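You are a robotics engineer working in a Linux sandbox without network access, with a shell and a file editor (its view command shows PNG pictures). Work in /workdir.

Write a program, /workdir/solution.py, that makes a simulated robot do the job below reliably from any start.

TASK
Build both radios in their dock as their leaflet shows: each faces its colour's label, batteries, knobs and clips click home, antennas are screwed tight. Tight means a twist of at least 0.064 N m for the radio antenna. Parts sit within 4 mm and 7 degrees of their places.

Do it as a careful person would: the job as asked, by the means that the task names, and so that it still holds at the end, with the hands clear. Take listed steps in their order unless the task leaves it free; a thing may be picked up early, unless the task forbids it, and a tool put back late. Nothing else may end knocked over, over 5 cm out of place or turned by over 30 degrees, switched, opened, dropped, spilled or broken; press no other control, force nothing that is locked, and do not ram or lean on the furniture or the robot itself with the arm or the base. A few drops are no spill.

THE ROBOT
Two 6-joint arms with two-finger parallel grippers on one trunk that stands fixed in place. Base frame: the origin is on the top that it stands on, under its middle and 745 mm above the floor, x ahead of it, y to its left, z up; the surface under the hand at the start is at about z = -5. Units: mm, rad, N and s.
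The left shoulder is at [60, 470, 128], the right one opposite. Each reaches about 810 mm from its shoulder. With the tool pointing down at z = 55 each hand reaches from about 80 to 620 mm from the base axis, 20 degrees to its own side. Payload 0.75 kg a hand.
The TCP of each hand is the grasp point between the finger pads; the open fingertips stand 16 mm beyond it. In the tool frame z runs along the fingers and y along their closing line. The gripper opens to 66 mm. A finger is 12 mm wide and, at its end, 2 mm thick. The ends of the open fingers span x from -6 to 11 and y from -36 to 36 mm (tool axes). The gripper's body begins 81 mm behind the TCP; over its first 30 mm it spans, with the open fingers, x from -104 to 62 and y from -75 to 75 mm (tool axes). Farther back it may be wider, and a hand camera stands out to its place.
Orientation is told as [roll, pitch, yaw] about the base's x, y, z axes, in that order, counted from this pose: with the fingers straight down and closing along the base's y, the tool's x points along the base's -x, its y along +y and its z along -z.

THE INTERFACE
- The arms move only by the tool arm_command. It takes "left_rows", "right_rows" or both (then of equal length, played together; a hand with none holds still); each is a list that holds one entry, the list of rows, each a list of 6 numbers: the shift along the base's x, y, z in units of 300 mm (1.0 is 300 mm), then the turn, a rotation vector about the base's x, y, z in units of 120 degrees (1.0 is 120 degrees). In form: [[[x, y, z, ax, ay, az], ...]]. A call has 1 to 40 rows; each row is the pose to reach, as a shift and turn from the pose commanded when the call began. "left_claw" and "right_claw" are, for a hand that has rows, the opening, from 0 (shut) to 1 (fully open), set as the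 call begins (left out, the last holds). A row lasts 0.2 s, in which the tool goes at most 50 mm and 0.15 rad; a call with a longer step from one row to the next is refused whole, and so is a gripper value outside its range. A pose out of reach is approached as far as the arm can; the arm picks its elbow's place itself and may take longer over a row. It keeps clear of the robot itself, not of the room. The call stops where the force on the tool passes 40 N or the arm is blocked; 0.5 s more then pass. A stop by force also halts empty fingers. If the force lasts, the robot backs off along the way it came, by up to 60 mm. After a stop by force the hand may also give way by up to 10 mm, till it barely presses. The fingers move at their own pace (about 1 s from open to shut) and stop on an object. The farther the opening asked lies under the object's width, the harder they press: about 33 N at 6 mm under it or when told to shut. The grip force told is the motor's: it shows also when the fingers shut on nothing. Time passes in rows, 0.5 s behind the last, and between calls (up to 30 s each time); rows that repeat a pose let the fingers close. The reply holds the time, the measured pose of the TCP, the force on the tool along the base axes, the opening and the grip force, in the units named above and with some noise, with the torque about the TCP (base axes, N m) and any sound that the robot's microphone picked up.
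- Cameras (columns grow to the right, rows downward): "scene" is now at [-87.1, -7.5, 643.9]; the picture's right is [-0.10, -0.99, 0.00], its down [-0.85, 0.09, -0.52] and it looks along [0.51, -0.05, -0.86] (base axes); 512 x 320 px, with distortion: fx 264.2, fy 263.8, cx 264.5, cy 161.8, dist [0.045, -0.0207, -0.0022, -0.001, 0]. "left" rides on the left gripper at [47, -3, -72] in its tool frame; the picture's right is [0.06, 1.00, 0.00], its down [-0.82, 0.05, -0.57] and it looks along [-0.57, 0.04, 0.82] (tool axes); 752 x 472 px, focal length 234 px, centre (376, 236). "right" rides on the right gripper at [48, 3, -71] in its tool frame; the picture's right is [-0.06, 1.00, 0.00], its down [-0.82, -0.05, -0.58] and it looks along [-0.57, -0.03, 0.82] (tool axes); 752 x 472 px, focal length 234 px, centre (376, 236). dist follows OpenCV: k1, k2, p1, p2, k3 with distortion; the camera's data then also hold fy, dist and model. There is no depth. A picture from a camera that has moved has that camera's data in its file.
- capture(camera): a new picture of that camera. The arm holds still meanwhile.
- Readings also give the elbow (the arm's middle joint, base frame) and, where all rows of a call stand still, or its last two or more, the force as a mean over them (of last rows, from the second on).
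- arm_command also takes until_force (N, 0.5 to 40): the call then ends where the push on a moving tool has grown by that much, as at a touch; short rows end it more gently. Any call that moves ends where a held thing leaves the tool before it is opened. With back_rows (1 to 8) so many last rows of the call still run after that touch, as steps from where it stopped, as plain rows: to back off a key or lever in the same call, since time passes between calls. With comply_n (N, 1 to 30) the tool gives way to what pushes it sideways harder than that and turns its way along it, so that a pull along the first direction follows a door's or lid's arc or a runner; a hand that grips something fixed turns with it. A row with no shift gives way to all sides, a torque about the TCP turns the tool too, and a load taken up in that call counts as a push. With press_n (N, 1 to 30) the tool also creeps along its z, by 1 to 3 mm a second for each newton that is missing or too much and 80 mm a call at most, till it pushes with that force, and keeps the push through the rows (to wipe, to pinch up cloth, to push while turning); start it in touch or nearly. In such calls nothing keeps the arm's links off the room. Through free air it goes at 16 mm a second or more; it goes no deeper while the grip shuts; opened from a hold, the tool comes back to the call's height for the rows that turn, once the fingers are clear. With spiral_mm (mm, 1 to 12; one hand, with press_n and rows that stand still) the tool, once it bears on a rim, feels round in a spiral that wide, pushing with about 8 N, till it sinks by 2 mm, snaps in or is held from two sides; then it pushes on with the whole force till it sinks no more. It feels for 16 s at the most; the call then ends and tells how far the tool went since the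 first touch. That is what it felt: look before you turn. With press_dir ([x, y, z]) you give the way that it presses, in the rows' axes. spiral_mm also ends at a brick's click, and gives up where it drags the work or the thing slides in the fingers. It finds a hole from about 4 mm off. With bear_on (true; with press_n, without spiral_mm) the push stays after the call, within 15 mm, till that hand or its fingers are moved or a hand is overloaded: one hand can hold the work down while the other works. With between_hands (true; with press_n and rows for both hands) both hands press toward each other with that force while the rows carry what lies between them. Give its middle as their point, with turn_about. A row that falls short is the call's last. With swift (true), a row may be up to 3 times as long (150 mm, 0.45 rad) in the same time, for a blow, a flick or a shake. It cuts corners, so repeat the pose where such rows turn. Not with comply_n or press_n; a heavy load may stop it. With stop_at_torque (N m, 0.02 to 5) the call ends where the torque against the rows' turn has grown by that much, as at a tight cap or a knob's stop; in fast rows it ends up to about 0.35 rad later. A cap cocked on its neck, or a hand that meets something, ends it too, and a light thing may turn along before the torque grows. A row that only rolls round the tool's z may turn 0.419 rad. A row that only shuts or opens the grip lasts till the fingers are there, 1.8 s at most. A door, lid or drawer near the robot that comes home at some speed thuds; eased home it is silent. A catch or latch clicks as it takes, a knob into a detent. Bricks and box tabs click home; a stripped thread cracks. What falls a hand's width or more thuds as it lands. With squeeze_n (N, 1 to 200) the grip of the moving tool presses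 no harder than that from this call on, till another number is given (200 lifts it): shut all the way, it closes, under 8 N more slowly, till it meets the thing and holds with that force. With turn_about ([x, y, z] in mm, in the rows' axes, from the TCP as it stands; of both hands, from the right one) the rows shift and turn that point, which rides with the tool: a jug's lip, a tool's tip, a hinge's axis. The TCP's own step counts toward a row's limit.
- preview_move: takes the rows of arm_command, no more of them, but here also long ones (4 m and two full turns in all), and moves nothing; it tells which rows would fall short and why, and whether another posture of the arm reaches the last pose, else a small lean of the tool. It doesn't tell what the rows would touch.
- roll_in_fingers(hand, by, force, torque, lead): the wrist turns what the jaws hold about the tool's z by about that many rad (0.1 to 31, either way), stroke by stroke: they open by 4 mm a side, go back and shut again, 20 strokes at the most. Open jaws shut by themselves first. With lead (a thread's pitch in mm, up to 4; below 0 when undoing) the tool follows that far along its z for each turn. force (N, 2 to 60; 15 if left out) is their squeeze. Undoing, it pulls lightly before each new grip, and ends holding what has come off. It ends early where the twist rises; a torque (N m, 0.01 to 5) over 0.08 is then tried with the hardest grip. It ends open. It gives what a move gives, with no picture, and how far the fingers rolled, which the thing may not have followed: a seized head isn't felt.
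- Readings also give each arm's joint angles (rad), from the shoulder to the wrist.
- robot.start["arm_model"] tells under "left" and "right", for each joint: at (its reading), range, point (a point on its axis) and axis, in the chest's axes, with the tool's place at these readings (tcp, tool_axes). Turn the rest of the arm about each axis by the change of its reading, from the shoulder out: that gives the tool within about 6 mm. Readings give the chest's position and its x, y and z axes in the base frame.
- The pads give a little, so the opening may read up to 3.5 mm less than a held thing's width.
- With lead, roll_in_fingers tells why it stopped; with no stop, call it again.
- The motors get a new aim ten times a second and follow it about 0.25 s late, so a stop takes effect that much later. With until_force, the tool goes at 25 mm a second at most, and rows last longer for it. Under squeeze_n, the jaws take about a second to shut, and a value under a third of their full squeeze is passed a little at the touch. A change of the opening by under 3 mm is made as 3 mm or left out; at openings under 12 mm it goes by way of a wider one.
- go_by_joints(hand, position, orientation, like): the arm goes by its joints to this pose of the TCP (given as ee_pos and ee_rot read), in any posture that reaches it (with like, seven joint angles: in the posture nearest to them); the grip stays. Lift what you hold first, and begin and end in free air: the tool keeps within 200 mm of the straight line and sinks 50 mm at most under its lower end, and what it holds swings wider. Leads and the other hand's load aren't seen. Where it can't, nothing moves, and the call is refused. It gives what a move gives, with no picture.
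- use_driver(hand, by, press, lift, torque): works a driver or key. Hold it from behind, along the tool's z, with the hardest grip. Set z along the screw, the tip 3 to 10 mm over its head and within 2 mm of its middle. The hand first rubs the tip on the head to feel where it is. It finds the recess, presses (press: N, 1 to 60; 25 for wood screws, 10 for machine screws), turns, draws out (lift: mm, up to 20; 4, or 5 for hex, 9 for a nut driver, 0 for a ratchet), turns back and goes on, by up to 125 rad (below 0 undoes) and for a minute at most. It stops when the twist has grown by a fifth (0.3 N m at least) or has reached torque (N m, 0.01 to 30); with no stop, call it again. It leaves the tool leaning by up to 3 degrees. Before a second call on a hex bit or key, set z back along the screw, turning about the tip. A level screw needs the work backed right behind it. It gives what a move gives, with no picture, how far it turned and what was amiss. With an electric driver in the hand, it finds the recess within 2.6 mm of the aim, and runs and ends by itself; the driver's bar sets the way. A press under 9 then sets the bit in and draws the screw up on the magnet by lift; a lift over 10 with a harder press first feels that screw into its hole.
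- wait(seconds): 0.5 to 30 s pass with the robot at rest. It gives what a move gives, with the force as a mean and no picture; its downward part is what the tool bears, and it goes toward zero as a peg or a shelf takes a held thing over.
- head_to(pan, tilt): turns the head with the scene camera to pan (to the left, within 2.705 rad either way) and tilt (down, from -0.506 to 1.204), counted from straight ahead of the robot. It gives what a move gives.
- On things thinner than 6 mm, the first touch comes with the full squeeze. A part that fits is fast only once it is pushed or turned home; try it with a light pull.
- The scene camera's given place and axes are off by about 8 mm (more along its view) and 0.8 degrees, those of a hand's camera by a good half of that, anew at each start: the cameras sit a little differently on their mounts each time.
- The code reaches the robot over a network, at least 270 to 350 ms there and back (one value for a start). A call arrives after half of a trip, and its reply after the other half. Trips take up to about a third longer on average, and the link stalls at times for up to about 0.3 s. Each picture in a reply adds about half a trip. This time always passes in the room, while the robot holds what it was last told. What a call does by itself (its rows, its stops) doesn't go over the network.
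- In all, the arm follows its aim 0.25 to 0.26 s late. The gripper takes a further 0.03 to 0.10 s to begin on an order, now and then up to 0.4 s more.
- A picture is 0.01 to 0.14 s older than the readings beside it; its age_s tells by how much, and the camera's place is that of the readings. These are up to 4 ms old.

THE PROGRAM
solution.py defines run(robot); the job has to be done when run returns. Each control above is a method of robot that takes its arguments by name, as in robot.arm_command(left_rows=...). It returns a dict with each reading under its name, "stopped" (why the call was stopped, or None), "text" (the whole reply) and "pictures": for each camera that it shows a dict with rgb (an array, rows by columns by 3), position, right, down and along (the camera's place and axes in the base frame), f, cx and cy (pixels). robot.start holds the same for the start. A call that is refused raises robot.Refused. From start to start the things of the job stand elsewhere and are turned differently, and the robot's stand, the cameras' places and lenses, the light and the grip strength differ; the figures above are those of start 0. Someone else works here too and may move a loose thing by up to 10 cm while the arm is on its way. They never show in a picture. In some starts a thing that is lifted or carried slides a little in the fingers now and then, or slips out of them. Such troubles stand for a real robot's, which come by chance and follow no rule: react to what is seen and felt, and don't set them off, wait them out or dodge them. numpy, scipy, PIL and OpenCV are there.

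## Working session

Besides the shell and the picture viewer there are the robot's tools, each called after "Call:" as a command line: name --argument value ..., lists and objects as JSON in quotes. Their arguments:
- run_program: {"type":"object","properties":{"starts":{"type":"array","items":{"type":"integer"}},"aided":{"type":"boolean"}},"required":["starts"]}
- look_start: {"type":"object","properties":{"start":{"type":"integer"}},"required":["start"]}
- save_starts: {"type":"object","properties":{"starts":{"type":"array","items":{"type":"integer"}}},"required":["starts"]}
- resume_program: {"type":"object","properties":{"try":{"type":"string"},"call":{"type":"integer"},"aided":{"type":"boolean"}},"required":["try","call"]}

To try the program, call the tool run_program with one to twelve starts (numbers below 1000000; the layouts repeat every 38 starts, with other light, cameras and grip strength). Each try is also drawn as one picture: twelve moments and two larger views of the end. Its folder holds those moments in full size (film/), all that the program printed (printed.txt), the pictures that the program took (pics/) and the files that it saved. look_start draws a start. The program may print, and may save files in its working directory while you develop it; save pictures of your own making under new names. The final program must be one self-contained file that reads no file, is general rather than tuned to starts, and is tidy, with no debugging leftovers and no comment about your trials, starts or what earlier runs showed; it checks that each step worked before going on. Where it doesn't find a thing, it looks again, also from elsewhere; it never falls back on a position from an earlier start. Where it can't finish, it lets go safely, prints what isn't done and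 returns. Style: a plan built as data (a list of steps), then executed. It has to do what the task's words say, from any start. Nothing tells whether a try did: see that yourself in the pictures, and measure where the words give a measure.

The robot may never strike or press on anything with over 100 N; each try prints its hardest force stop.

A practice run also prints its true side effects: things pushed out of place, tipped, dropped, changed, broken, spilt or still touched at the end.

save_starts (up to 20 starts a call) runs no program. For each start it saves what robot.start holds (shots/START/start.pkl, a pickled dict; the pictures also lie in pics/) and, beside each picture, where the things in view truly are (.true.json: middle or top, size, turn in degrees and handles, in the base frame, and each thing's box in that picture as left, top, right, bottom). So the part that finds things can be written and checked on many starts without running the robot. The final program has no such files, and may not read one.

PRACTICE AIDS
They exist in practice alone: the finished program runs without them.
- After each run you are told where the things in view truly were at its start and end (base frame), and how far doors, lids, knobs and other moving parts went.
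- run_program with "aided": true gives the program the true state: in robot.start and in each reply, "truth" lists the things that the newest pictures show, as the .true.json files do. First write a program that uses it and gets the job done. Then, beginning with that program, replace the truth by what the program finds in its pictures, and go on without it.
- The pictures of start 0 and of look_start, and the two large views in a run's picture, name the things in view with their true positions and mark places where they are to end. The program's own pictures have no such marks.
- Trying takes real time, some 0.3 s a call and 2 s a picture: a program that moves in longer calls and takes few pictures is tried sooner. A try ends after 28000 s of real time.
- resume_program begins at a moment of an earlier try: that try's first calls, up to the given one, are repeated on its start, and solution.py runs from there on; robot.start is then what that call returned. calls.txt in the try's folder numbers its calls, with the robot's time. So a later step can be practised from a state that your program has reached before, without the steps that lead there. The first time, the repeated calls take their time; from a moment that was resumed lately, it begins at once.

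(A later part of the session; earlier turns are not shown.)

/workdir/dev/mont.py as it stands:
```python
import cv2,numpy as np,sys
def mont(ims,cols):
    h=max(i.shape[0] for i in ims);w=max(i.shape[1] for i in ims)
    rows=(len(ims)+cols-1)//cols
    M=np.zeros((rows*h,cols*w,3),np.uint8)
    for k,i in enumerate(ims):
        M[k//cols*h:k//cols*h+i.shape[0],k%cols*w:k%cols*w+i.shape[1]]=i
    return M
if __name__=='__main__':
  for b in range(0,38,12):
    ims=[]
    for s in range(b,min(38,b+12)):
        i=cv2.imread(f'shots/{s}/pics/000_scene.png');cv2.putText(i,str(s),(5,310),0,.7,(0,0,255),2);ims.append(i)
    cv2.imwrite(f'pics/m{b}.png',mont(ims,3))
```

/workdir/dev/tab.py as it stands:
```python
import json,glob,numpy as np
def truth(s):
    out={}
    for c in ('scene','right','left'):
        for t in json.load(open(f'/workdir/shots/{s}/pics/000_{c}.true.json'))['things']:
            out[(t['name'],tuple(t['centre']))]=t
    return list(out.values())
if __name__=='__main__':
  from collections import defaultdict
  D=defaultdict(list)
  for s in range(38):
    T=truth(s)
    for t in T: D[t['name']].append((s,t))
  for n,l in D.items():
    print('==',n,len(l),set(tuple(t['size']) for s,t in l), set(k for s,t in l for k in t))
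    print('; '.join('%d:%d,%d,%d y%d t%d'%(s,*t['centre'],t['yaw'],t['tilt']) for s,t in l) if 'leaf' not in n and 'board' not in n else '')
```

View /workdir/pics/m0.png

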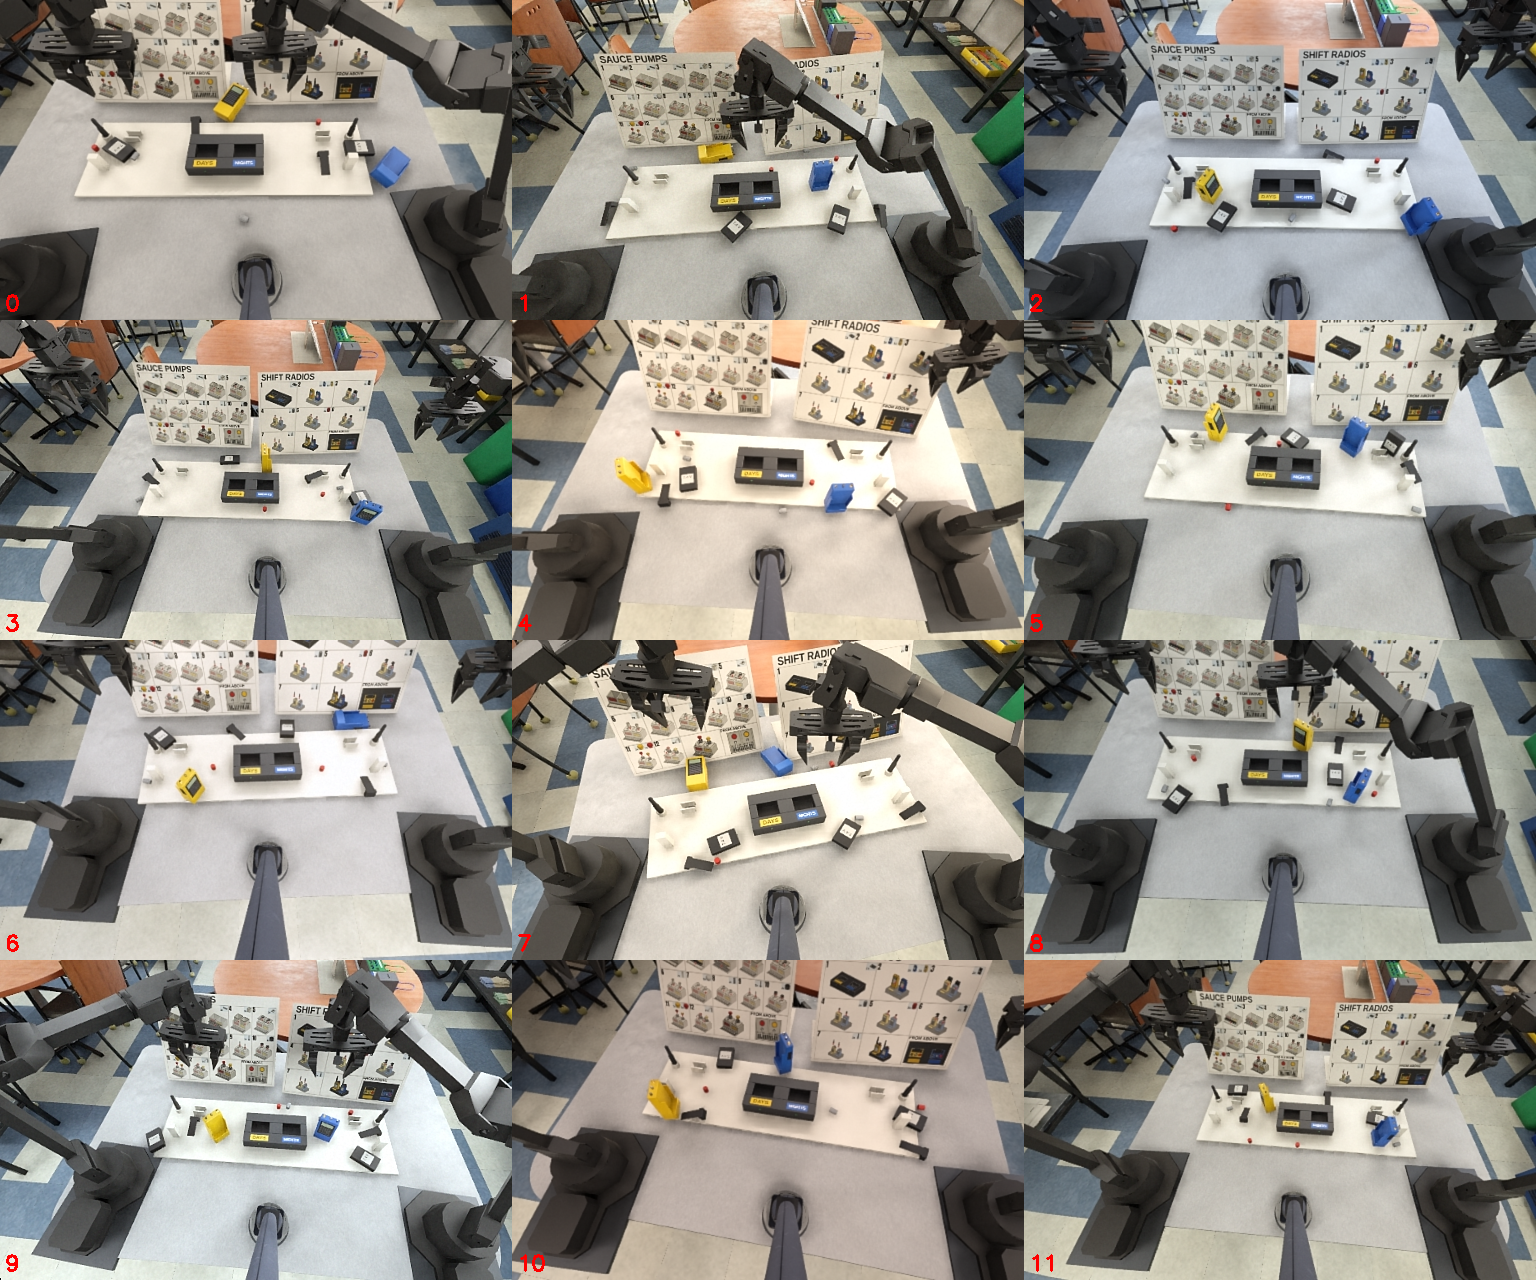

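View /workdir/pics/m12.png

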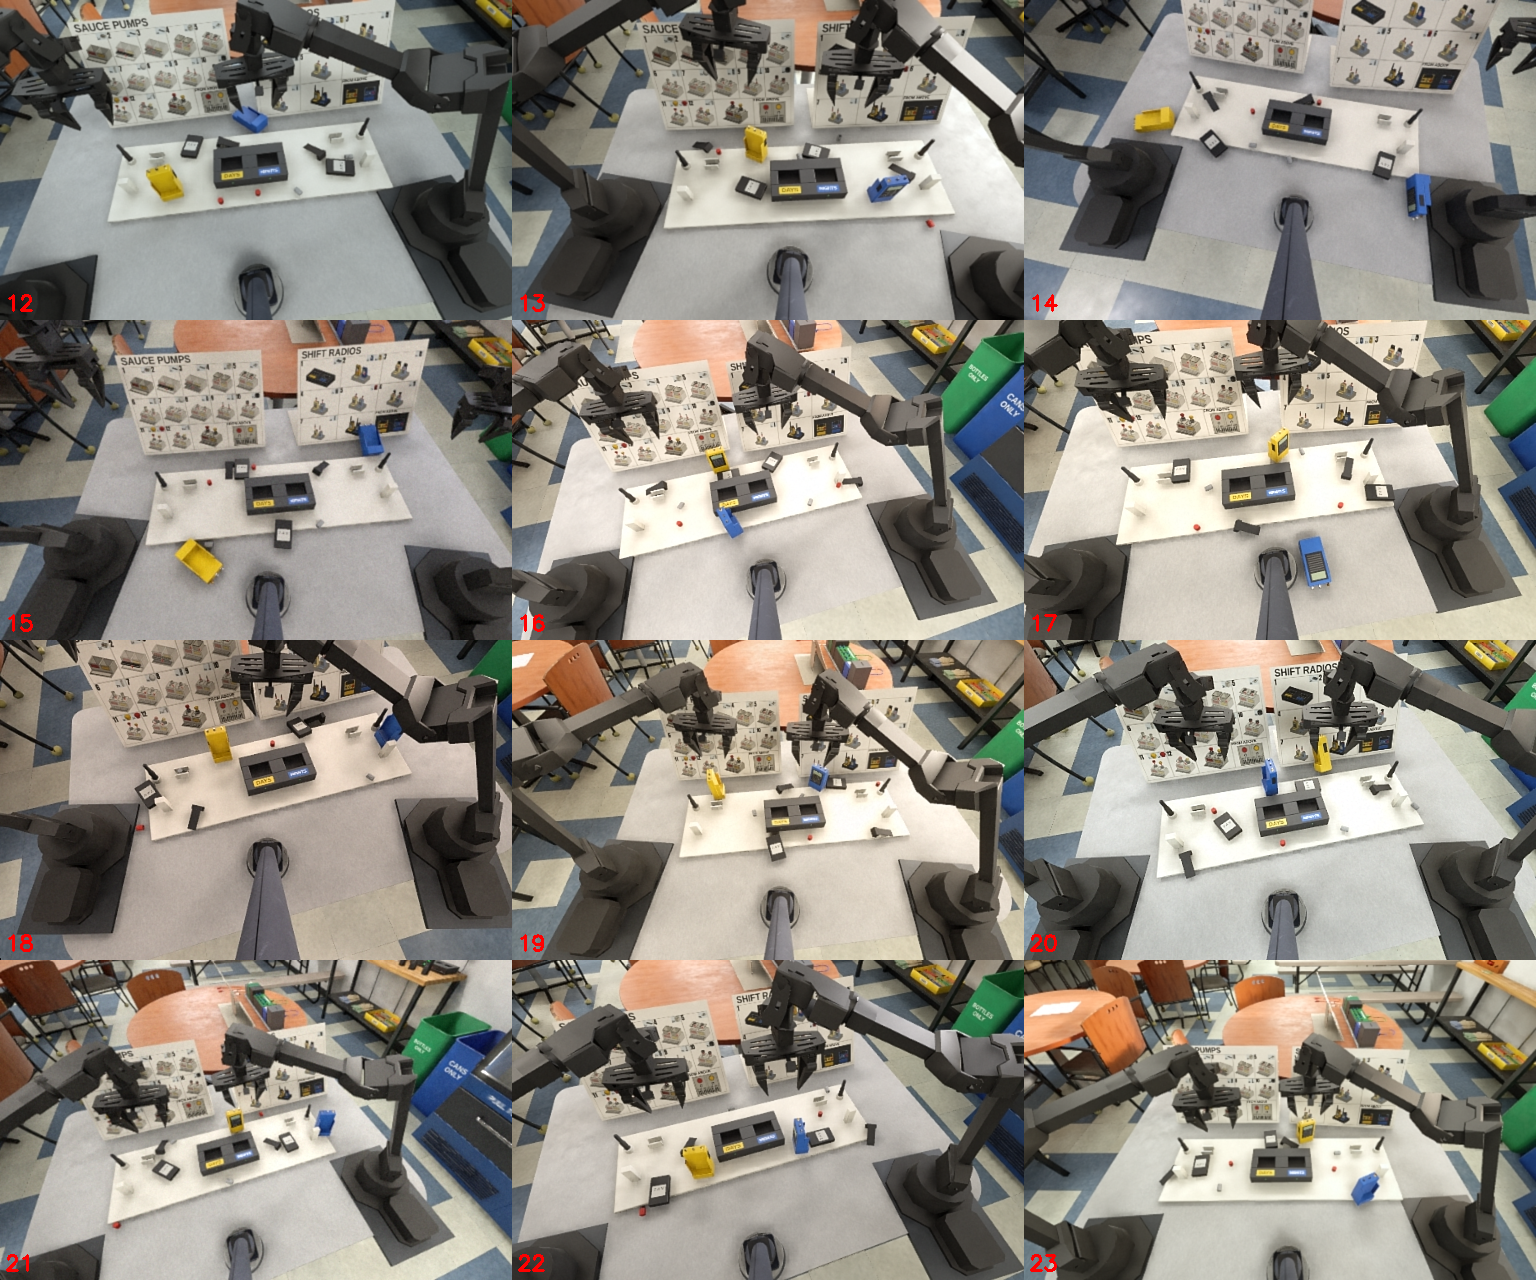

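View /workdir/pics/m24.png

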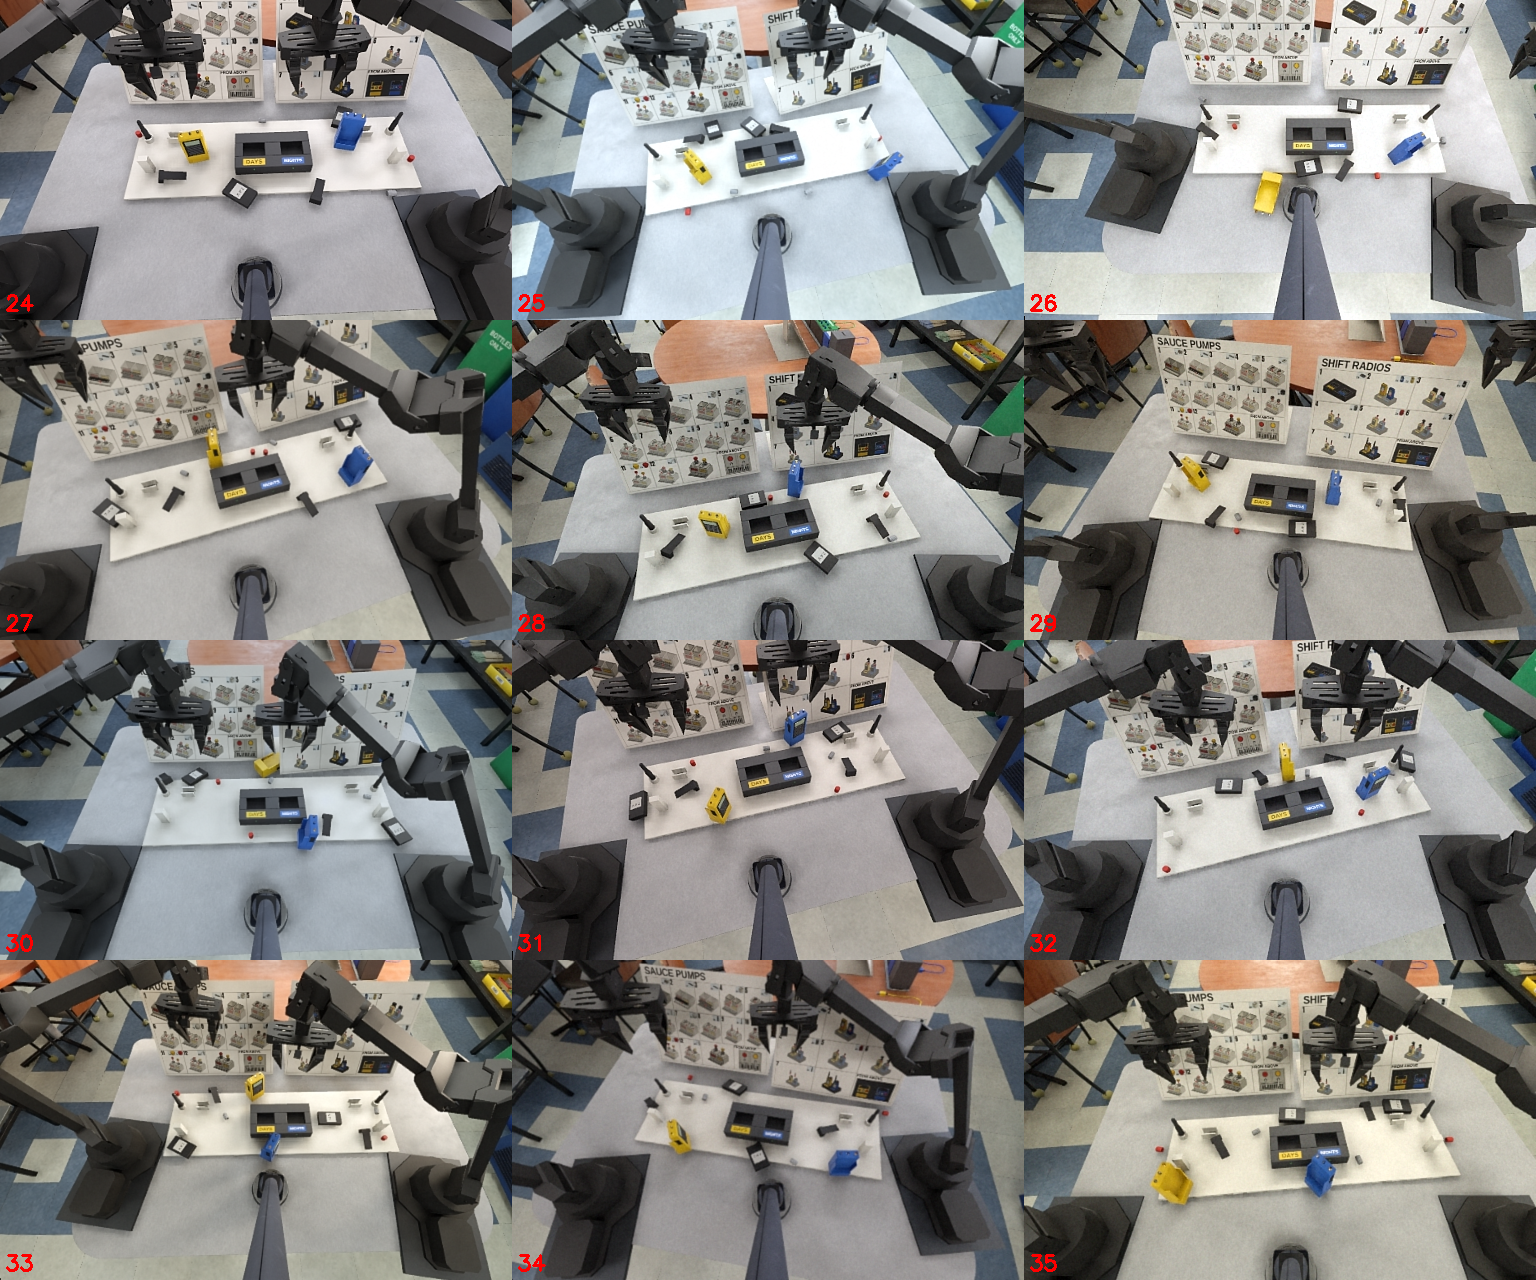

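```bash
cd /workdir; cat > dev/lib0.py <<'E'
import numpy as np, pickle, os, time
from scipy.spatial.transform import Rotation as Rot
R0=np.diag([-1.,1,-1])
def rpy(r): return Rot.from_euler('xyz',r).as_matrix()@R0
def rv(v): return Rot.from_rotvec(v).as_matrix()
def vr(R): return Rot.from_matrix(R).as_rotvec()
def unit(v): v=np.array(v,float); return v/np.linalg.norm(v)
LOG=[]
class Arm:
    def __init__(s,robot,h):
        s.r=robot;s.h=h;st=robot.start
        s.p=np.array(st[h+'_ee_pos']);s.R=rpy(st[h+'_ee_rot'])
        c=st['pictures'].get(h)
        if c is not None:
            s.cp=s.R.T@(c['position']-s.p);s.cR=s.R.T@np.c_[c['right'],c['down'],c['along']]
    def go(s,p,R,claw=None,step=30,hold=1,**kw):
        p=np.array(p,float)
        d=p-s.p;w=vr(R@s.R.T)
        n=int(max(np.linalg.norm(d)/step,np.linalg.norm(w)/.14))+1
        rows=[list(np.r_[d*k/n/300,w*k/n/np.radians(120)]) for k in range(1,n+1)]
        rows+=rows[-1:]*hold
        a={s.h+'_rows':[rows]}
        if claw is not None:a[s.h+'_claw']=claw
        o=s.r.arm_command(**a,**kw)
        s.p=p;s.R=R
        print(s.h,'go',p.round(1),'err',(o[s.h+'_ee_pos']-p).round(1),np.degrees(vr(rpy(o[s.h+'_ee_rot'])@R.T)).round(1),'F',o[s.h+'_wrist_force'],o['stopped'],list(o['pictures']))
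        LOG.append(('go',s.h,p,R,o))
        return o
    def look(s,eye,at,down,**kw):
        z=unit(np.array(at,float)-eye);x=unit(np.cross(down,z));C=np.c_[x,np.cross(z,x),z]
        R=C@s.cR.T;R=Rot.from_matrix(R).as_matrix()
        s.go(eye-R@s.cp,R,**kw)
        return s.cap()
    def cap(s,c=None):
        o=s.r.capture(camera=c or s.h);LOG.append(('cap',s.h,s.p,s.R,o));return o
def dump(): pickle.dump(LOG,open('log.pkl','wb'))
E
cat dev/lib0.py > solution.py; cat >> solution.py <<'E'
def run(robot):
    print(os.getcwd(), [a for a in dir(robot) if not a.startswith('_')])
    print(robot.start['truth'])
    R=Arm(robot,'right');L=Arm(robot,'left')
    T={t['name']:t for t in robot.start['truth']}
    c=np.array(T['radio leaflet']['centre'])
    o=R.go([300,-250,250],rpy([0,0,0]),claw=1)
    print(o['text'])
    o=R.cap();print(o['text'])
    for dz,dx in ((70,-130),(0,-170),(-60,-200)):
      for dy in (130,0,-130):
        R.go(c+[dx+10,dy,dz+40],rpy([0,-np.radians(65 if dz>-50 else 55),0]))
        R.cap()
    R.cap('scene')
    dump()
E
python3 - <<'E'
import sys;sys.path.insert(0,'/workdir/dev')
from tab import truth
for t in truth(2):print(t)
E
```

```text
{'name': 'yellow radio body', 'centre': [289.0, 203.0, 61.0], 'size': [56.0, 40.0, 118.0], 'yaw': -27.0, 'tilt': 0, 'foot_top_z': [2.0, 120.0], 'box': [180, 2, 275, 90]}
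{'name': 'blue radio body', 'centre': [155.0, -353.0, 61.0], 'size': [56.0, 40.0, 118.0], 'yaw': 8.0, 'tilt': 0, 'foot_top_z': [2.0, 120.0]}
{'name': 'battery pack', 'centre': [215.0, 166.0, 10.0], 'size': [48.0, 16.0, 78.0], 'yaw': 59.0, 'tilt': 90, 'foot_top_z': [2.0, 18.0], 'box': [177, 0, 224, 13]}
{'name': 'grey channel knob', 'centre': [345.0, 349.0, 9.0], 'size': [15.0, 15.0, 22.0], 'yaw': 141.0, 'tilt': 90, 'foot_top_z': [1.0, 18.0], 'box': [357, 106, 374, 125]}
{'name': 'red volume knob', 'centre': [191.0, 296.0, 1.0], 'size': [15.0, 15.0, 17.0], 'yaw': 44.0, 'tilt': 0, 'foot_top_z': [-8.0, 9.0]}
{'name': 'belt clip', 'centre': [315.0, 276.0, 6.0], 'size': [30.0, 21.0, 68.0], 'yaw': 90.0, 'tilt': 72, 'foot_top_z': [-15.0, 26.0], 'box': [301, 54, 325, 116]}
{'name': 'radio antenna', 'centre': [382.0, 318.0, 45.0], 'size': [15.0, 15.0, 85.0], 'yaw': -95.0, 'tilt': 0, 'foot_top_z': [2.0, 87.0], 'box': [335, 136, 349, 159]}
{'name': 'battery pack', 'centre': [240.0, -175.0, 10.0], 'size': [48.0, 16.0, 78.0], 'yaw': -31.0, 'tilt': 90, 'foot_top_z': [2.0, 18.0]}
{'name': 'grey channel knob', 'centre': [196.0, -29.0, 9.0], 'size': [15.0, 15.0, 22.0], 'yaw': -127.0, 'tilt': 90, 'foot_top_z': [-1.0, 19.0]}
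{'name': 'red volume knob', 'centre': [373.0, -319.0, 11.0], 'size': [15.0, 15.0, 17.0], 'yaw': -33.0, 'tilt': 0, 'foot_top_z': [2.0, 19.0]}
{'name': 'belt clip', 'centre': [404.0, -183.0, 4.0], 'size': [30.0, 21.0, 68.0], 'yaw': 159.0, 'tilt': 79, 'foot_top_z': [-18.0, 25.0], 'box': [0, 133, 39, 158]}
{'name': 'radio antenna', 'centre': [322.0, -370.0, 45.0], 'size': [15.0, 15.0, 85.0], 'yaw': -95.0, 'tilt': 0, 'foot_top_z': [2.0, 87.0]}
{'name': 'radio leaflet', 'centre': [558.0, -287.0, 125.0], 'size': [420.0, 193.0, 265.0], 'yaw': -93.0, 'tilt': 0, 'foot_top_z': [-8.0, 258.0], 'box': [0, 172, 136, 243]}
{'name': 'sauce pump leaflet', 'centre': [614.0, 177.0, 125.0], 'size': [420.0, 193.0, 265.0], 'yaw': -95.0, 'tilt': 0, 'foot_top_z': [-8.0, 258.0], 'box': [94, 198, 385, 413]}
```

Call:
run_program --starts '[2]' --aided true

```text
start 2: the program ran to its end; ended at 31 s after 21 calls; force stops 0; side effects: none; picture: runs/004_start2/film.png
truly, at the start (base frame, mm): yellow radio body middle [289.0, 203.0, 61.0], turned -27.0 degrees; blue radio body middle [155.0, -353.0, 61.0], turned 8.0 degrees; battery pack middle [215.0, 166.0, 10.0], turned 59.0 degrees; grey channel knob middle [345.0, 349.0, 9.0], turned 141.0 degrees; red volume knob middle [191.0, 296.0, 1.0], turned 44.0 degrees; belt clip middle [315.0, 276.0, 6.0], turned 90.0 degrees; radio antenna middle [382.0, 318.0, 45.0], turned -95.0 degrees; battery pack middle [240.0, -175.0, 10.0], turned -31.0 degrees; grey channel knob middle [196.0, -29.0, 9.0], turned -127.0 degrees; red volume knob middle [373.0, -319.0, 11.0], turned -33.0 degrees; belt clip middle [404.0, -183.0, 4.0], turned 159.0 degrees; radio antenna middle [322.0, -370.0, 45.0], turned -95.0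 degrees; radio leaflet middle [558.0, -287.0, 125.0], turned -93.0 degrees; sauce pump leaflet middle [614.0, 177.0, 125.0], turned -95.0 degrees
truly, at the end (base frame, mm): yellow radio body middle [289.0, 203.0, 61.0], turned -27.0 degrees; blue radio body middle [155.0, -353.0, 61.0], turned 8.0 degrees; battery pack middle [215.0, 166.0, 10.0], turned 59.0 degrees; grey channel knob middle [345.0, 349.0, 9.0], turned 141.0 degrees; red volume knob middle [191.0, 296.0, 1.0], turned 44.0 degrees; belt clip middle [315.0, 276.0, 6.0], turned 90.0 degrees; radio antenna middle [382.0, 318.0, 45.0], turned -95.0 degrees; battery pack middle [240.0, -175.0, 10.0], turned -31.0 degrees; grey channel knob middle [196.0, -29.0, 9.0], turned -127.0 degrees; red volume knob middle [373.0, -319.0, 11.0], turned -33.0 degrees; belt clip middle [404.0, -183.0, 4.0], turned 159.0 degrees; radio antenna middle [322.0, -370.0, 45.0], turned -95.0 degrees; radio leaflet middle [558.0, -287.0, 125.0], turned -93.0 degrees; sauce pump leaflet middle [614.0, 177.0, 125.0], turned -95.0 degrees; twin radio dock middle [282.0, -20.0, 23.0], turned -95.0 degrees; white parts board middle [292.0, -21.0, 28.0], turned -95.0 degrees
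'yaw': -127.0, 'tilt': 90, 'foot_top_z': [-1.0, 19.0]}, {'name': 'red volume knob', 'centre': [373.0, -319.0, 11.0], 'size': [15.0, 15.0, 17.0], 'yaw': -33.0, 'tilt': 0, 'foot_top_z': [2.0, 19.0]}, {'name': 'belt clip', 'centre': [404.0, -183.0, 4.0], 'size': [30.0, 21.0, 68.0], 'yaw': 159.0, 'tilt': 79, 'foot_top_z': [-18.0, 25.0]}, {'name': 'radio antenna', 'centre': [322.0, -370.0, 45.0], 'size': [15.0, 15.0, 85.0], 'yaw': -95.0, 'tilt': 0, 'foot_top_z': [2.0, 87.0]}, {'name': 'radio leaflet', 'centre': [558.0, -287.0, 125.0], 'size': [420.0, 193.0, 265.0], 'yaw': -93.0, 'tilt': 0, 'foot_top_z': [-8.0, 258.0]}, {'name': 'sauce pump leaflet', 'centre': [614.0, 177.0, 125.0], 'size': [420.0, 193.0, 265.0], 'yaw': -95.0, 'tilt': 0, 'foot_top_z': [-8.0, 258.0]}]
right go [ 300. -250.  250.] err [-3.   1.   2.9] [-0.2 -0.5  0.1] F [1.2, 0.2, 2.2] None []
time_s: 2.7
left_ee_pos: [345.8, 351.3, 310.8]
left_ee_rot: [0.007, 0.012, 0.0]
left_wrist_force: [1.0, 1.6, -0.1]
left_moment: [0.09, 0.11, 0.01]
left_finger_gap: 65.9
left_finger_force: 0.0
left_joint angles: [0.394, -0.122, 0.0, 1.431, -0.002, 1.847, 0.393]
left_elbow: [80.8, 461.0, 433.0]
right_ee_pos: [297.0, -249.0, 252.9]
right_ee_rot: [-0.004, -0.009, 0.002]
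right_wrist_force: [1.2, 0.2, 2.2]
right_moment: [-0.1, 0.12, 0.0]
right_finger_gap: 65.9
right_finger_force: 0.0
right_joint angles: [0.756, -0.119, 0.0, 1.623, -0.009, 1.632, 0.754]
right_elbow: [77.1, -453.8, 433.1]
right joints allow a turn about the tool's z of: [2.269, -3.665]
chest position: [0.2, -0.1, 128.0]
chest axes: [[1.0, 0.0, 0.0], [0.0, 1.0, 0.0], [0.0, 0.0, 1.0]]
head pan, tilt: [-0.058, 0.956]
taken
right go [ 438. -157.  235.] err [-1.1 -1.6  0.5] [-0.3 -0.3 -0.5] F [0.4, -0.4, 1.8] None []
right go [ 438. -287.  235.] err [ 0.8  0.6 -4.7] [-0.3  0.3 -0.2] F [3.6, 5.3, 0.3] None []
right go [ 438. -417.  235.] err [ 0.8  1.4 -0.4] [-0.1  0.1 -0.1] F [4.1, 1.7, 0.0] None []
right go [ 398. -157.  165.] err [-2.4 -3.4 -2. ] [-0.8 -0.2  0.3] F [-2.0, -4.6, 1.1] None []
right go [ 398. -287.  165.] err [-1.9  0.2 -2.9] [-0.7  0.1 -0.2] F [2.3, 4.8, -2.1] None []
right go [ 398. -417.  165.] err [-1.3  0.7  0.2] [-0.1 -0.   0.1] F [4.5, 3.3, 0.1] None []
right go [ 368. -157.  105.] err [-3.  -3.7 -0.5] [-0.6 -0.4 -0.1] F [-1.6, -4.6, 0.3] None []
right go [ 368. -287.  105.] err [-0.5 -0.3 -1.6] [-0.9 -0.2 -0.3] F [2.7, 4.4, -2.0] None []
right go [ 368. -417.  105.] err [ 0.  -0.6  1.2] [-0.3 -0.2 -0.1] F [4.0, 3.6, -0.1] None []
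```

```bash
cd /workdir; ls -R runs/004_start2; head -c 600 runs/004_start2/printed.txt; cat runs/004_start2/calls.txt | cut -c1-200| head
```

```text
runs/004_start2:
calls.txt
film
film.png
log.pkl
pics
printed.txt
solution.py

runs/004_start2/film:
00_0s.png
01_6s.png
02_6s.png
03_12s.png
04_18s.png
05_18s.png
06_24s.png
07_24s.png
08_29s.png
09_30s.png
10_30s.png
11_31s.png

runs/004_start2/pics:
000_left.json
000_left.png
000_right.json
000_right.png
000_scene.json
000_scene.png
002_right.json
002_right.png
005_right.json
005_right.png
007_right.json
007_right.png
010_right.json
010_right.png
012_right.json
012_right.png
015_right.json
015_right.png
017_right.json
017_right.png
020_right.json
020_right.png
022_right.json
022_right.png
025_right.json
025_right.png
026_scene.json
026_scene.png
/workdir/runs/004_start2 ['Refused', 'start']
[{'name': 'yellow radio body', 'centre': [289.0, 203.0, 61.0], 'size': [56.0, 40.0, 118.0], 'yaw': -27.0, 'tilt': 0, 'foot_top_z': [2.0, 120.0]}, {'name': 'blue radio body', 'centre': [155.0, -353.0, 61.0], 'size': [56.0, 40.0, 118.0], 'yaw': 8.0, 'tilt': 0, 'foot_top_z': [2.0, 120.0]}, {'name': 'battery pack', 'centre': [215.0, 166.0, 10.0], 'size': [48.0, 16.0, 78.0], 'yaw': 59.0, 'tilt': 90, 'foot_top_z': [2.0, 18.0]}, {'name': 'grey channel knob', 'centre': [345.0, 349.0, 9.0], 'size': [15.0, 15.0, 22.0], 'yaw': 141.0, 'tilt': 90, 'foot_top_z':1 2.7 s arm_command
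2 3.1 s capture
3 6.1 s arm_command
4 6.5 s capture
5 8.8 s arm_command
6 9.2 s capture
7 11.6 s arm_command
8 12.0 s capture
9 15.2 s arm_command
10 15.6 s capture
```

View /workdir/runs/004_start2/film.png

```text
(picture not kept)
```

```bash
cd /workdir; python3 - <<'E'
import cv2,glob,sys
sys.path.insert(0,'dev')
from mont import mont
fs=sorted(glob.glob('runs/004_start2/pics/0*_right.png'))[2:]
ims=[cv2.imread(f)[::-1,::-1][100:472,120:640] for f in fs]
cv2.imwrite('pics/a.png',mont(ims,3))
E
```

```text
(no output)
```

View /workdir/pics/a.png

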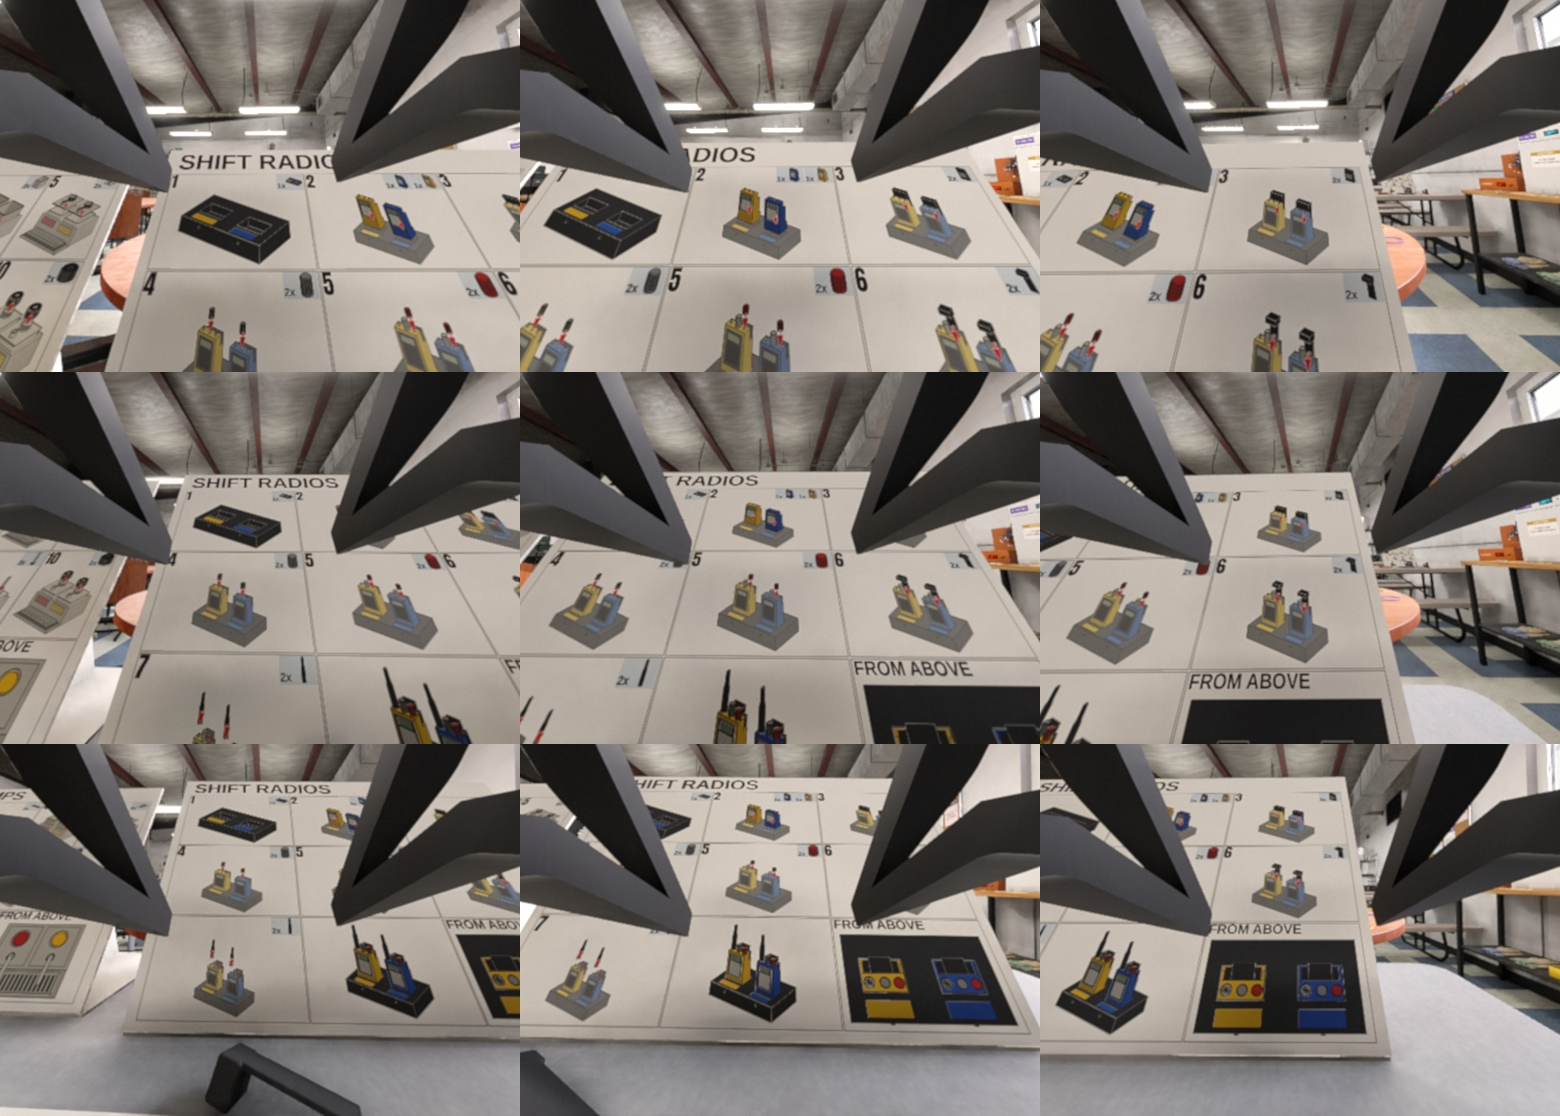

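```bash
cd /workdir; cat >> dev/lib0.py <<'E'
def Rz(a): c,s=np.cos(a),np.sin(a);return np.array([[c,-s,0],[s,c,0],[0,0,1.]])
def Ry(a): c,s=np.cos(a),np.sin(a);return np.array([[c,0,s],[0,1.,0],[-s,0,c]])
def Rx(a): c,s=np.cos(a),np.sin(a);return np.array([[1.,0,0],[0,c,-s],[0,s,c]])
D=np.pi/180
def view(A,at,yaw,pitch,dist,via=230,side=0):
    R=Rz(yaw*D)@Ry(-pitch*D)@R0
    d=unit(-A.cp+[side,0,0])
    p=np.array(at)-R@(d*dist+A.cp)
    if via:
        A.go([*A.p[:2],max(via,A.p[2])],A.R,hold=0)
        A.go([*p[:2],max(via,p[2])],R,hold=0)
    A.go(p,R,hold=2)
    return A.cap()
E
cat dev/lib0.py > solution.py; cat >> solution.py <<'E'
def run(robot):
    R=Arm(robot,'right');L=Arm(robot,'left')
    try:
        b=[289,203,112]
        for yaw,pitch,dist in ((-117,-10,130),(-117,30,140),(-70,20,140),(-27,20,140),(20,10,140),(63,20,140),(63,-25,135)):
            view(L,b,yaw,pitch,dist,via=190)
        for yaw,pitch,dist in ((63,0,150),(0,0,150),(-60,0,150)):
            view(L,[345,349,9],yaw,pitch,dist,via=190)
        for yaw,pitch,dist in ((-5,-20,200),(-5,20,200),(85,0,200),(175,0,200)):
            view(R,[282,-40,30],yaw,pitch,dist,via=200,side=15)
        for yaw,pitch,dist in ((149,0,140),(59,0,140),(-31,0,140),(-110,0,140)):
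            view(R,[240,-175,10],yaw,pitch,dist,via=180,side=10)
        for yaw,pitch,dist in ((-20,0,130),(30,0,130),(70,0,130)):
            view(R,[404,-183,4],yaw,pitch,dist,via=180,side=10)
        view(R,[373,-319,11],0,0,115,via=180)
        view(R,[322,-370,50],-30,0,150,via=200)
    finally: dump()
E
```

```text
(no output)
```

Call:
run_program --starts '[2]' --aided true

```text
start 2: the program ran to its end; ended at 153 s after 92 calls; force stops 0; side effects: none; picture: runs/005_start2/film.png
truly, at the start (base frame, mm): yellow radio body middle [289.0, 203.0, 61.0], turned -27.0 degrees; blue radio body middle [155.0, -353.0, 61.0], turned 8.0 degrees; battery pack middle [215.0, 166.0, 10.0], turned 59.0 degrees; grey channel knob middle [345.0, 349.0, 9.0], turned 141.0 degrees; red volume knob middle [191.0, 296.0, 1.0], turned 44.0 degrees; belt clip middle [315.0, 276.0, 6.0], turned 90.0 degrees; radio antenna middle [382.0, 318.0, 45.0], turned -95.0 degrees; battery pack middle [240.0, -175.0, 10.0], turned -31.0 degrees; grey channel knob middle [196.0, -29.0, 9.0], turned -127.0 degrees; red volume knob middle [373.0, -319.0, 11.0], turned -33.0 degrees; belt clip middle [404.0, -183.0, 4.0], turned 159.0 degrees; radio antenna middle [322.0, -370.0, 45.0], turned -95.0 degrees; radio leaflet middle [558.0, -287.0, 125.0], turned -93.0 degrees; sauce pump leaflet middle [614.0, 177.0, 125.0], turned -95.0 degrees
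truly, at the end (base frame, mm): yellow radio body middle [288.0, 203.0, 61.0], turned -27.0 degrees; blue radio body middle [155.0, -353.0, 61.0], turned 8.0 degrees; battery pack middle [215.0, 166.0, 10.0], turned 59.0 degrees; grey channel knob middle [345.0, 349.0, 10.0], turned 143.0 degrees; red volume knob middle [191.0, 296.0, 1.0], turned 44.0 degrees; belt clip middle [315.0, 276.0, 6.0], turned 90.0 degrees; radio antenna middle [382.0, 318.0, 45.0], turned -95.0 degrees; battery pack middle [240.0, -175.0, 10.0], turned -31.0 degrees; grey channel knob middle [196.0, -29.0, 10.0], turned -126.0 degrees; red volume knob middle [372.0, -319.0, 11.0], turned -33.0 degrees; belt clip middle [404.0, -183.0, 4.0], turned 159.0 degrees; radio antenna middle [322.0, -370.0, 45.0], turned -95.0 degrees; radio leaflet middle [558.0, -287.0, 125.0], turned -93.0 degrees; twin radio dock middle [282.0, -20.0, 23.0], turned -95.0 degrees; sauce pump leaflet middle [614.0, 177.0, 125.0], turned -95.0 degrees; white parts board middle [292.0, -21.0, 28.0], turned -95.0 degrees
3  180. ] err [-0.4  1.  -2.9] [-0.9  1.6  0.3] F [3.7, 4.8, 1.5] None []
right go [ 253.7 -185.3   61.3] err [-0.1 -0.6  5.8] [-0.   1.  -0.1] F [0.2, 0.3, 2.9] None []
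right go [ 253.7 -185.3  180. ] err [ 0.2 -1.  -6.7] [-1.2  1.9 -0. ] F [0.5, 1.5, -3.4] None []
right go [ 229.7 -188.7  180. ] err [-0.1  0.6 -2.1] [-0.3  0.2  0.2] F [2.7, 5.4, 1.7] None []
right go [ 229.7 -188.7   61.3] err [-1.3 -0.1  4.3] [ 0.5 -0.3  0.2] F [-0.4, 0.2, 3.3] None []
right go [ 229.7 -188.7  180. ] err [-1.9 -3.5 -5.4] [-0.8  0.5  0.1] F [0.2, 0.5, -3.3] None []
right go [ 226.3 -164.7  180. ] err [-1.6 -3.3 -0.3] [-1.2 -0.5 -0. ] F [-1.3, -4.4, -1.5] None []
right go [ 226.3 -164.7   61.3] err [-2.2 -0.5  3.4] [-0.5 -0.6  0.1] F [-0.4, 1.1, 2.8] None []
right go [ 226.3 -164.7  180. ] err [-0.4 -1.  -7.7] [-2. -0. -0.] F [0.8, 0.4, -3.9] None []
right go [ 247.5 -159.6  180. ] err [-3.1 -2.7  0. ] [-1.7  0.6  0.5] F [-2.5, -4.7, -2.3] None []
right go [ 247.5 -159.6   61.3] err [-2.5 -0.1  5. ] [-1.   0.4  0.4] F [0.4, 1.6, 2.8] None []
right go [ 247.5 -159.6  180. ] err [-1.  -1.1 -7.3] [-2.6  1.1  0.2] F [0.3, 1.2, -3.0] None []
right go [ 392.9 -177.3  180. ] err [-3.1 -1.3 -1. ] [-1.  -0.1 -0.3] F [-5.5, -5.5, -2.2] None []
right go [ 392.9 -177.3   46.5] err [-2.8  0.6  4.1] [-0.5 -0.5  0.1] F [0.4, 0.3, 3.1] None []
right go [ 392.9 -177.3  180. ] err [ -2.   -1.  -11.2] [-1.8  0.9 -0.2] F [0.1, 1.3, -2.5] None []
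right go [ 392.5 -187.9  180. ] err [-1.2  1.  -8.2] [-0.9  0.5 -0.2] F [6.6, 5.8, 0.4] None []
right go [ 392.5 -187.9   46.5] err [-2.1 -1.8  2.8] [ 0.2 -0.6  0.1] F [0.7, 0.6, 2.8] None []
right go [ 392.5 -187.9  180. ] err [ -0.6  -2.2 -14. ] [-1.1  0.9 -0.1] F [1.1, 0.8, -3.4] None []
right go [ 398.3 -194.1  180. ] err [-1.7 -1.2 -8.3] [-0.5  1.2 -0.2] F [-1.3, -0.1, -2.3] None []
right go [ 398.3 -194.1   46.5] err [-1.9 -0.4  2.6] [ 0.5 -0.1  0. ] F [0.1, 0.0, 2.2] None []
right go [ 398.3 -194.1  180. ] err [ -1.9  -1.6 -12.2] [-0.7  1.4  0. ] F [1.1, 0.1, -3.3] None []
right go [ 357.5 -318.2  180. ] err [-1.   1.9 -1.9] [-0.6  0.4  0.4] F [5.7, 3.6, 2.1] None []
right go [ 357.5 -318.2   34.3] err [-2.9  0.1  4.4] [-0.1 -0.6  0.2] F [0.9, 0.5, 2.9] None []
right go [ 357.5 -318.2  200. ] err [-2.4 -2.1 -7.7] [-1.   0.6  0. ] F [0.4, 0.8, -2.8] None []
right go [ 292.7 -351.   200. ] err [1.5 0.6 1.1] [-0.5 -0.1  0.1] F [3.4, 2.2, 0.4] None []
right go [ 292.7 -351.   102.4] err [-2.9 -0.1  4.8] [-0.6 -0.4  0.2] F [0.1, -0.5, 2.6] None []
```

```bash
cd /workdir; cat > dev/crops.py <<'E'
import cv2,pickle,sys,numpy as np
sys.path.insert(0,'/workdir/dev')
from mont import mont
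def caps(run):
    L=pickle.load(open(f'/workdir/runs/{run}/log.pkl','rb'))
    return [l for l in L if l[0]=='cap']
def pic(l): return list(l[4]['pictures'].values())[0]
def crop(l,box,z=2,rot=False,tag=None):
    i=pic(l)['rgb'][box[1]:box[3],box[0]:box[2],::-1]
    i=cv2.resize(i,None,fx=z,fy=z,interpolation=cv2.INTER_CUBIC)
    if rot:i=i[::-1,::-1].copy()
    if tag is not None: cv2.putText(i,str(tag),(3,18),0,.6,(0,0,255),2)
    return i
E
python3 - <<'E'
import sys;sys.path.insert(0,'/workdir/dev')
from crops import *
C=caps('005_start2')
cv2.imwrite('/workdir/pics/a.png',mont([crop(C[k],(256,70,496,320),1.6,True,k) for k in range(8)],4))
E
```

```text
(no output)
```

View /workdir/pics/a.png

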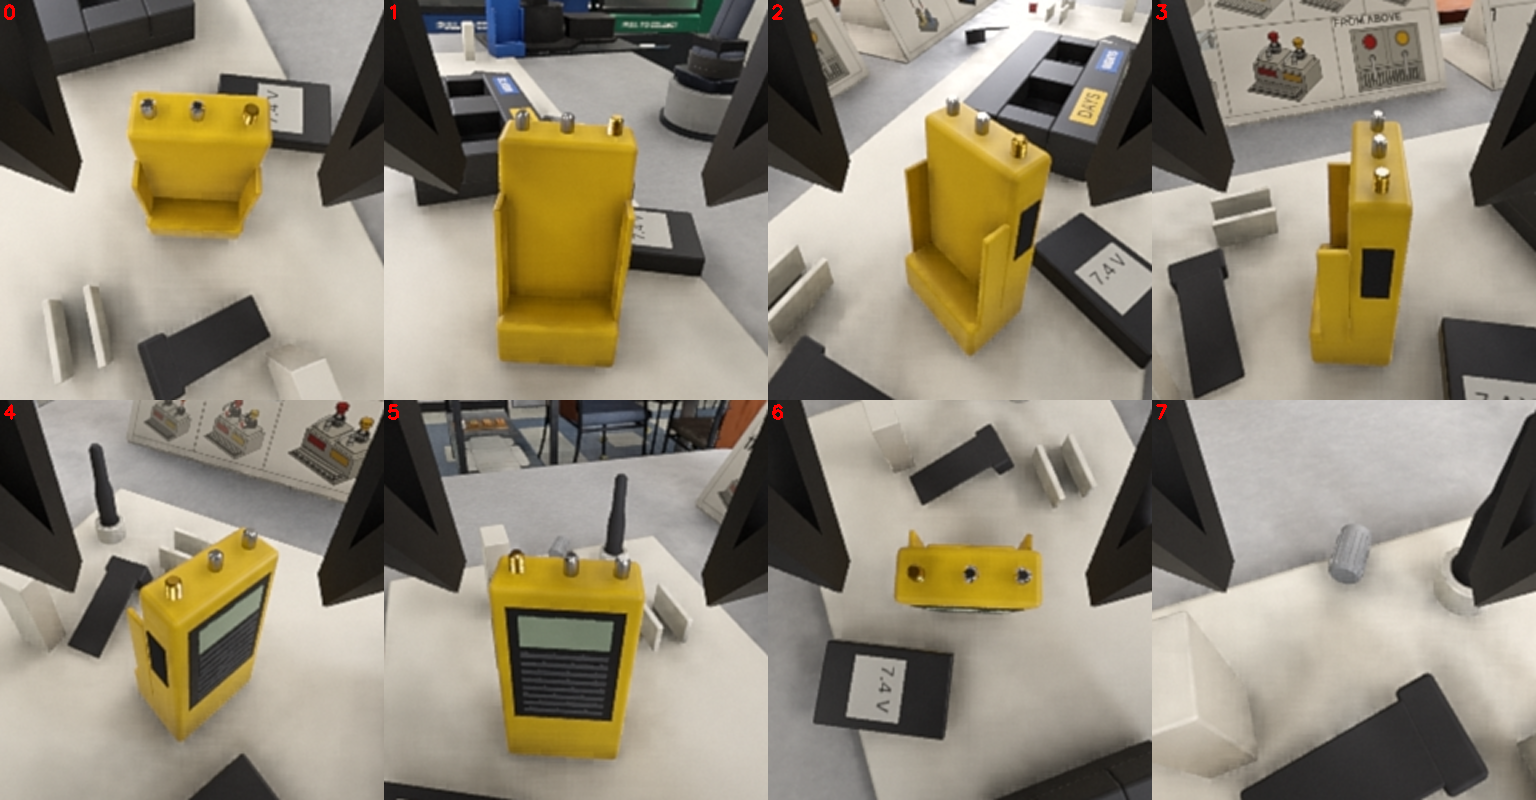

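```bash
cd /workdir; python3 - <<'E'
import sys;sys.path.insert(0,'/workdir/dev')
from crops import *
C=caps('005_start2')
cv2.imwrite('/workdir/pics/a.png',mont([crop(C[k],(296,110,456,260),2.4,True,k) for k in (8,9,14,15,16,17,18,19,20,21,22)],4))
cv2.imwrite('/workdir/pics/b.png',mont([crop(C[k],(180,40,580,330),1.5,True,k) for k in (10,11,12,13)],2))
E
```

```text
(no output)
```

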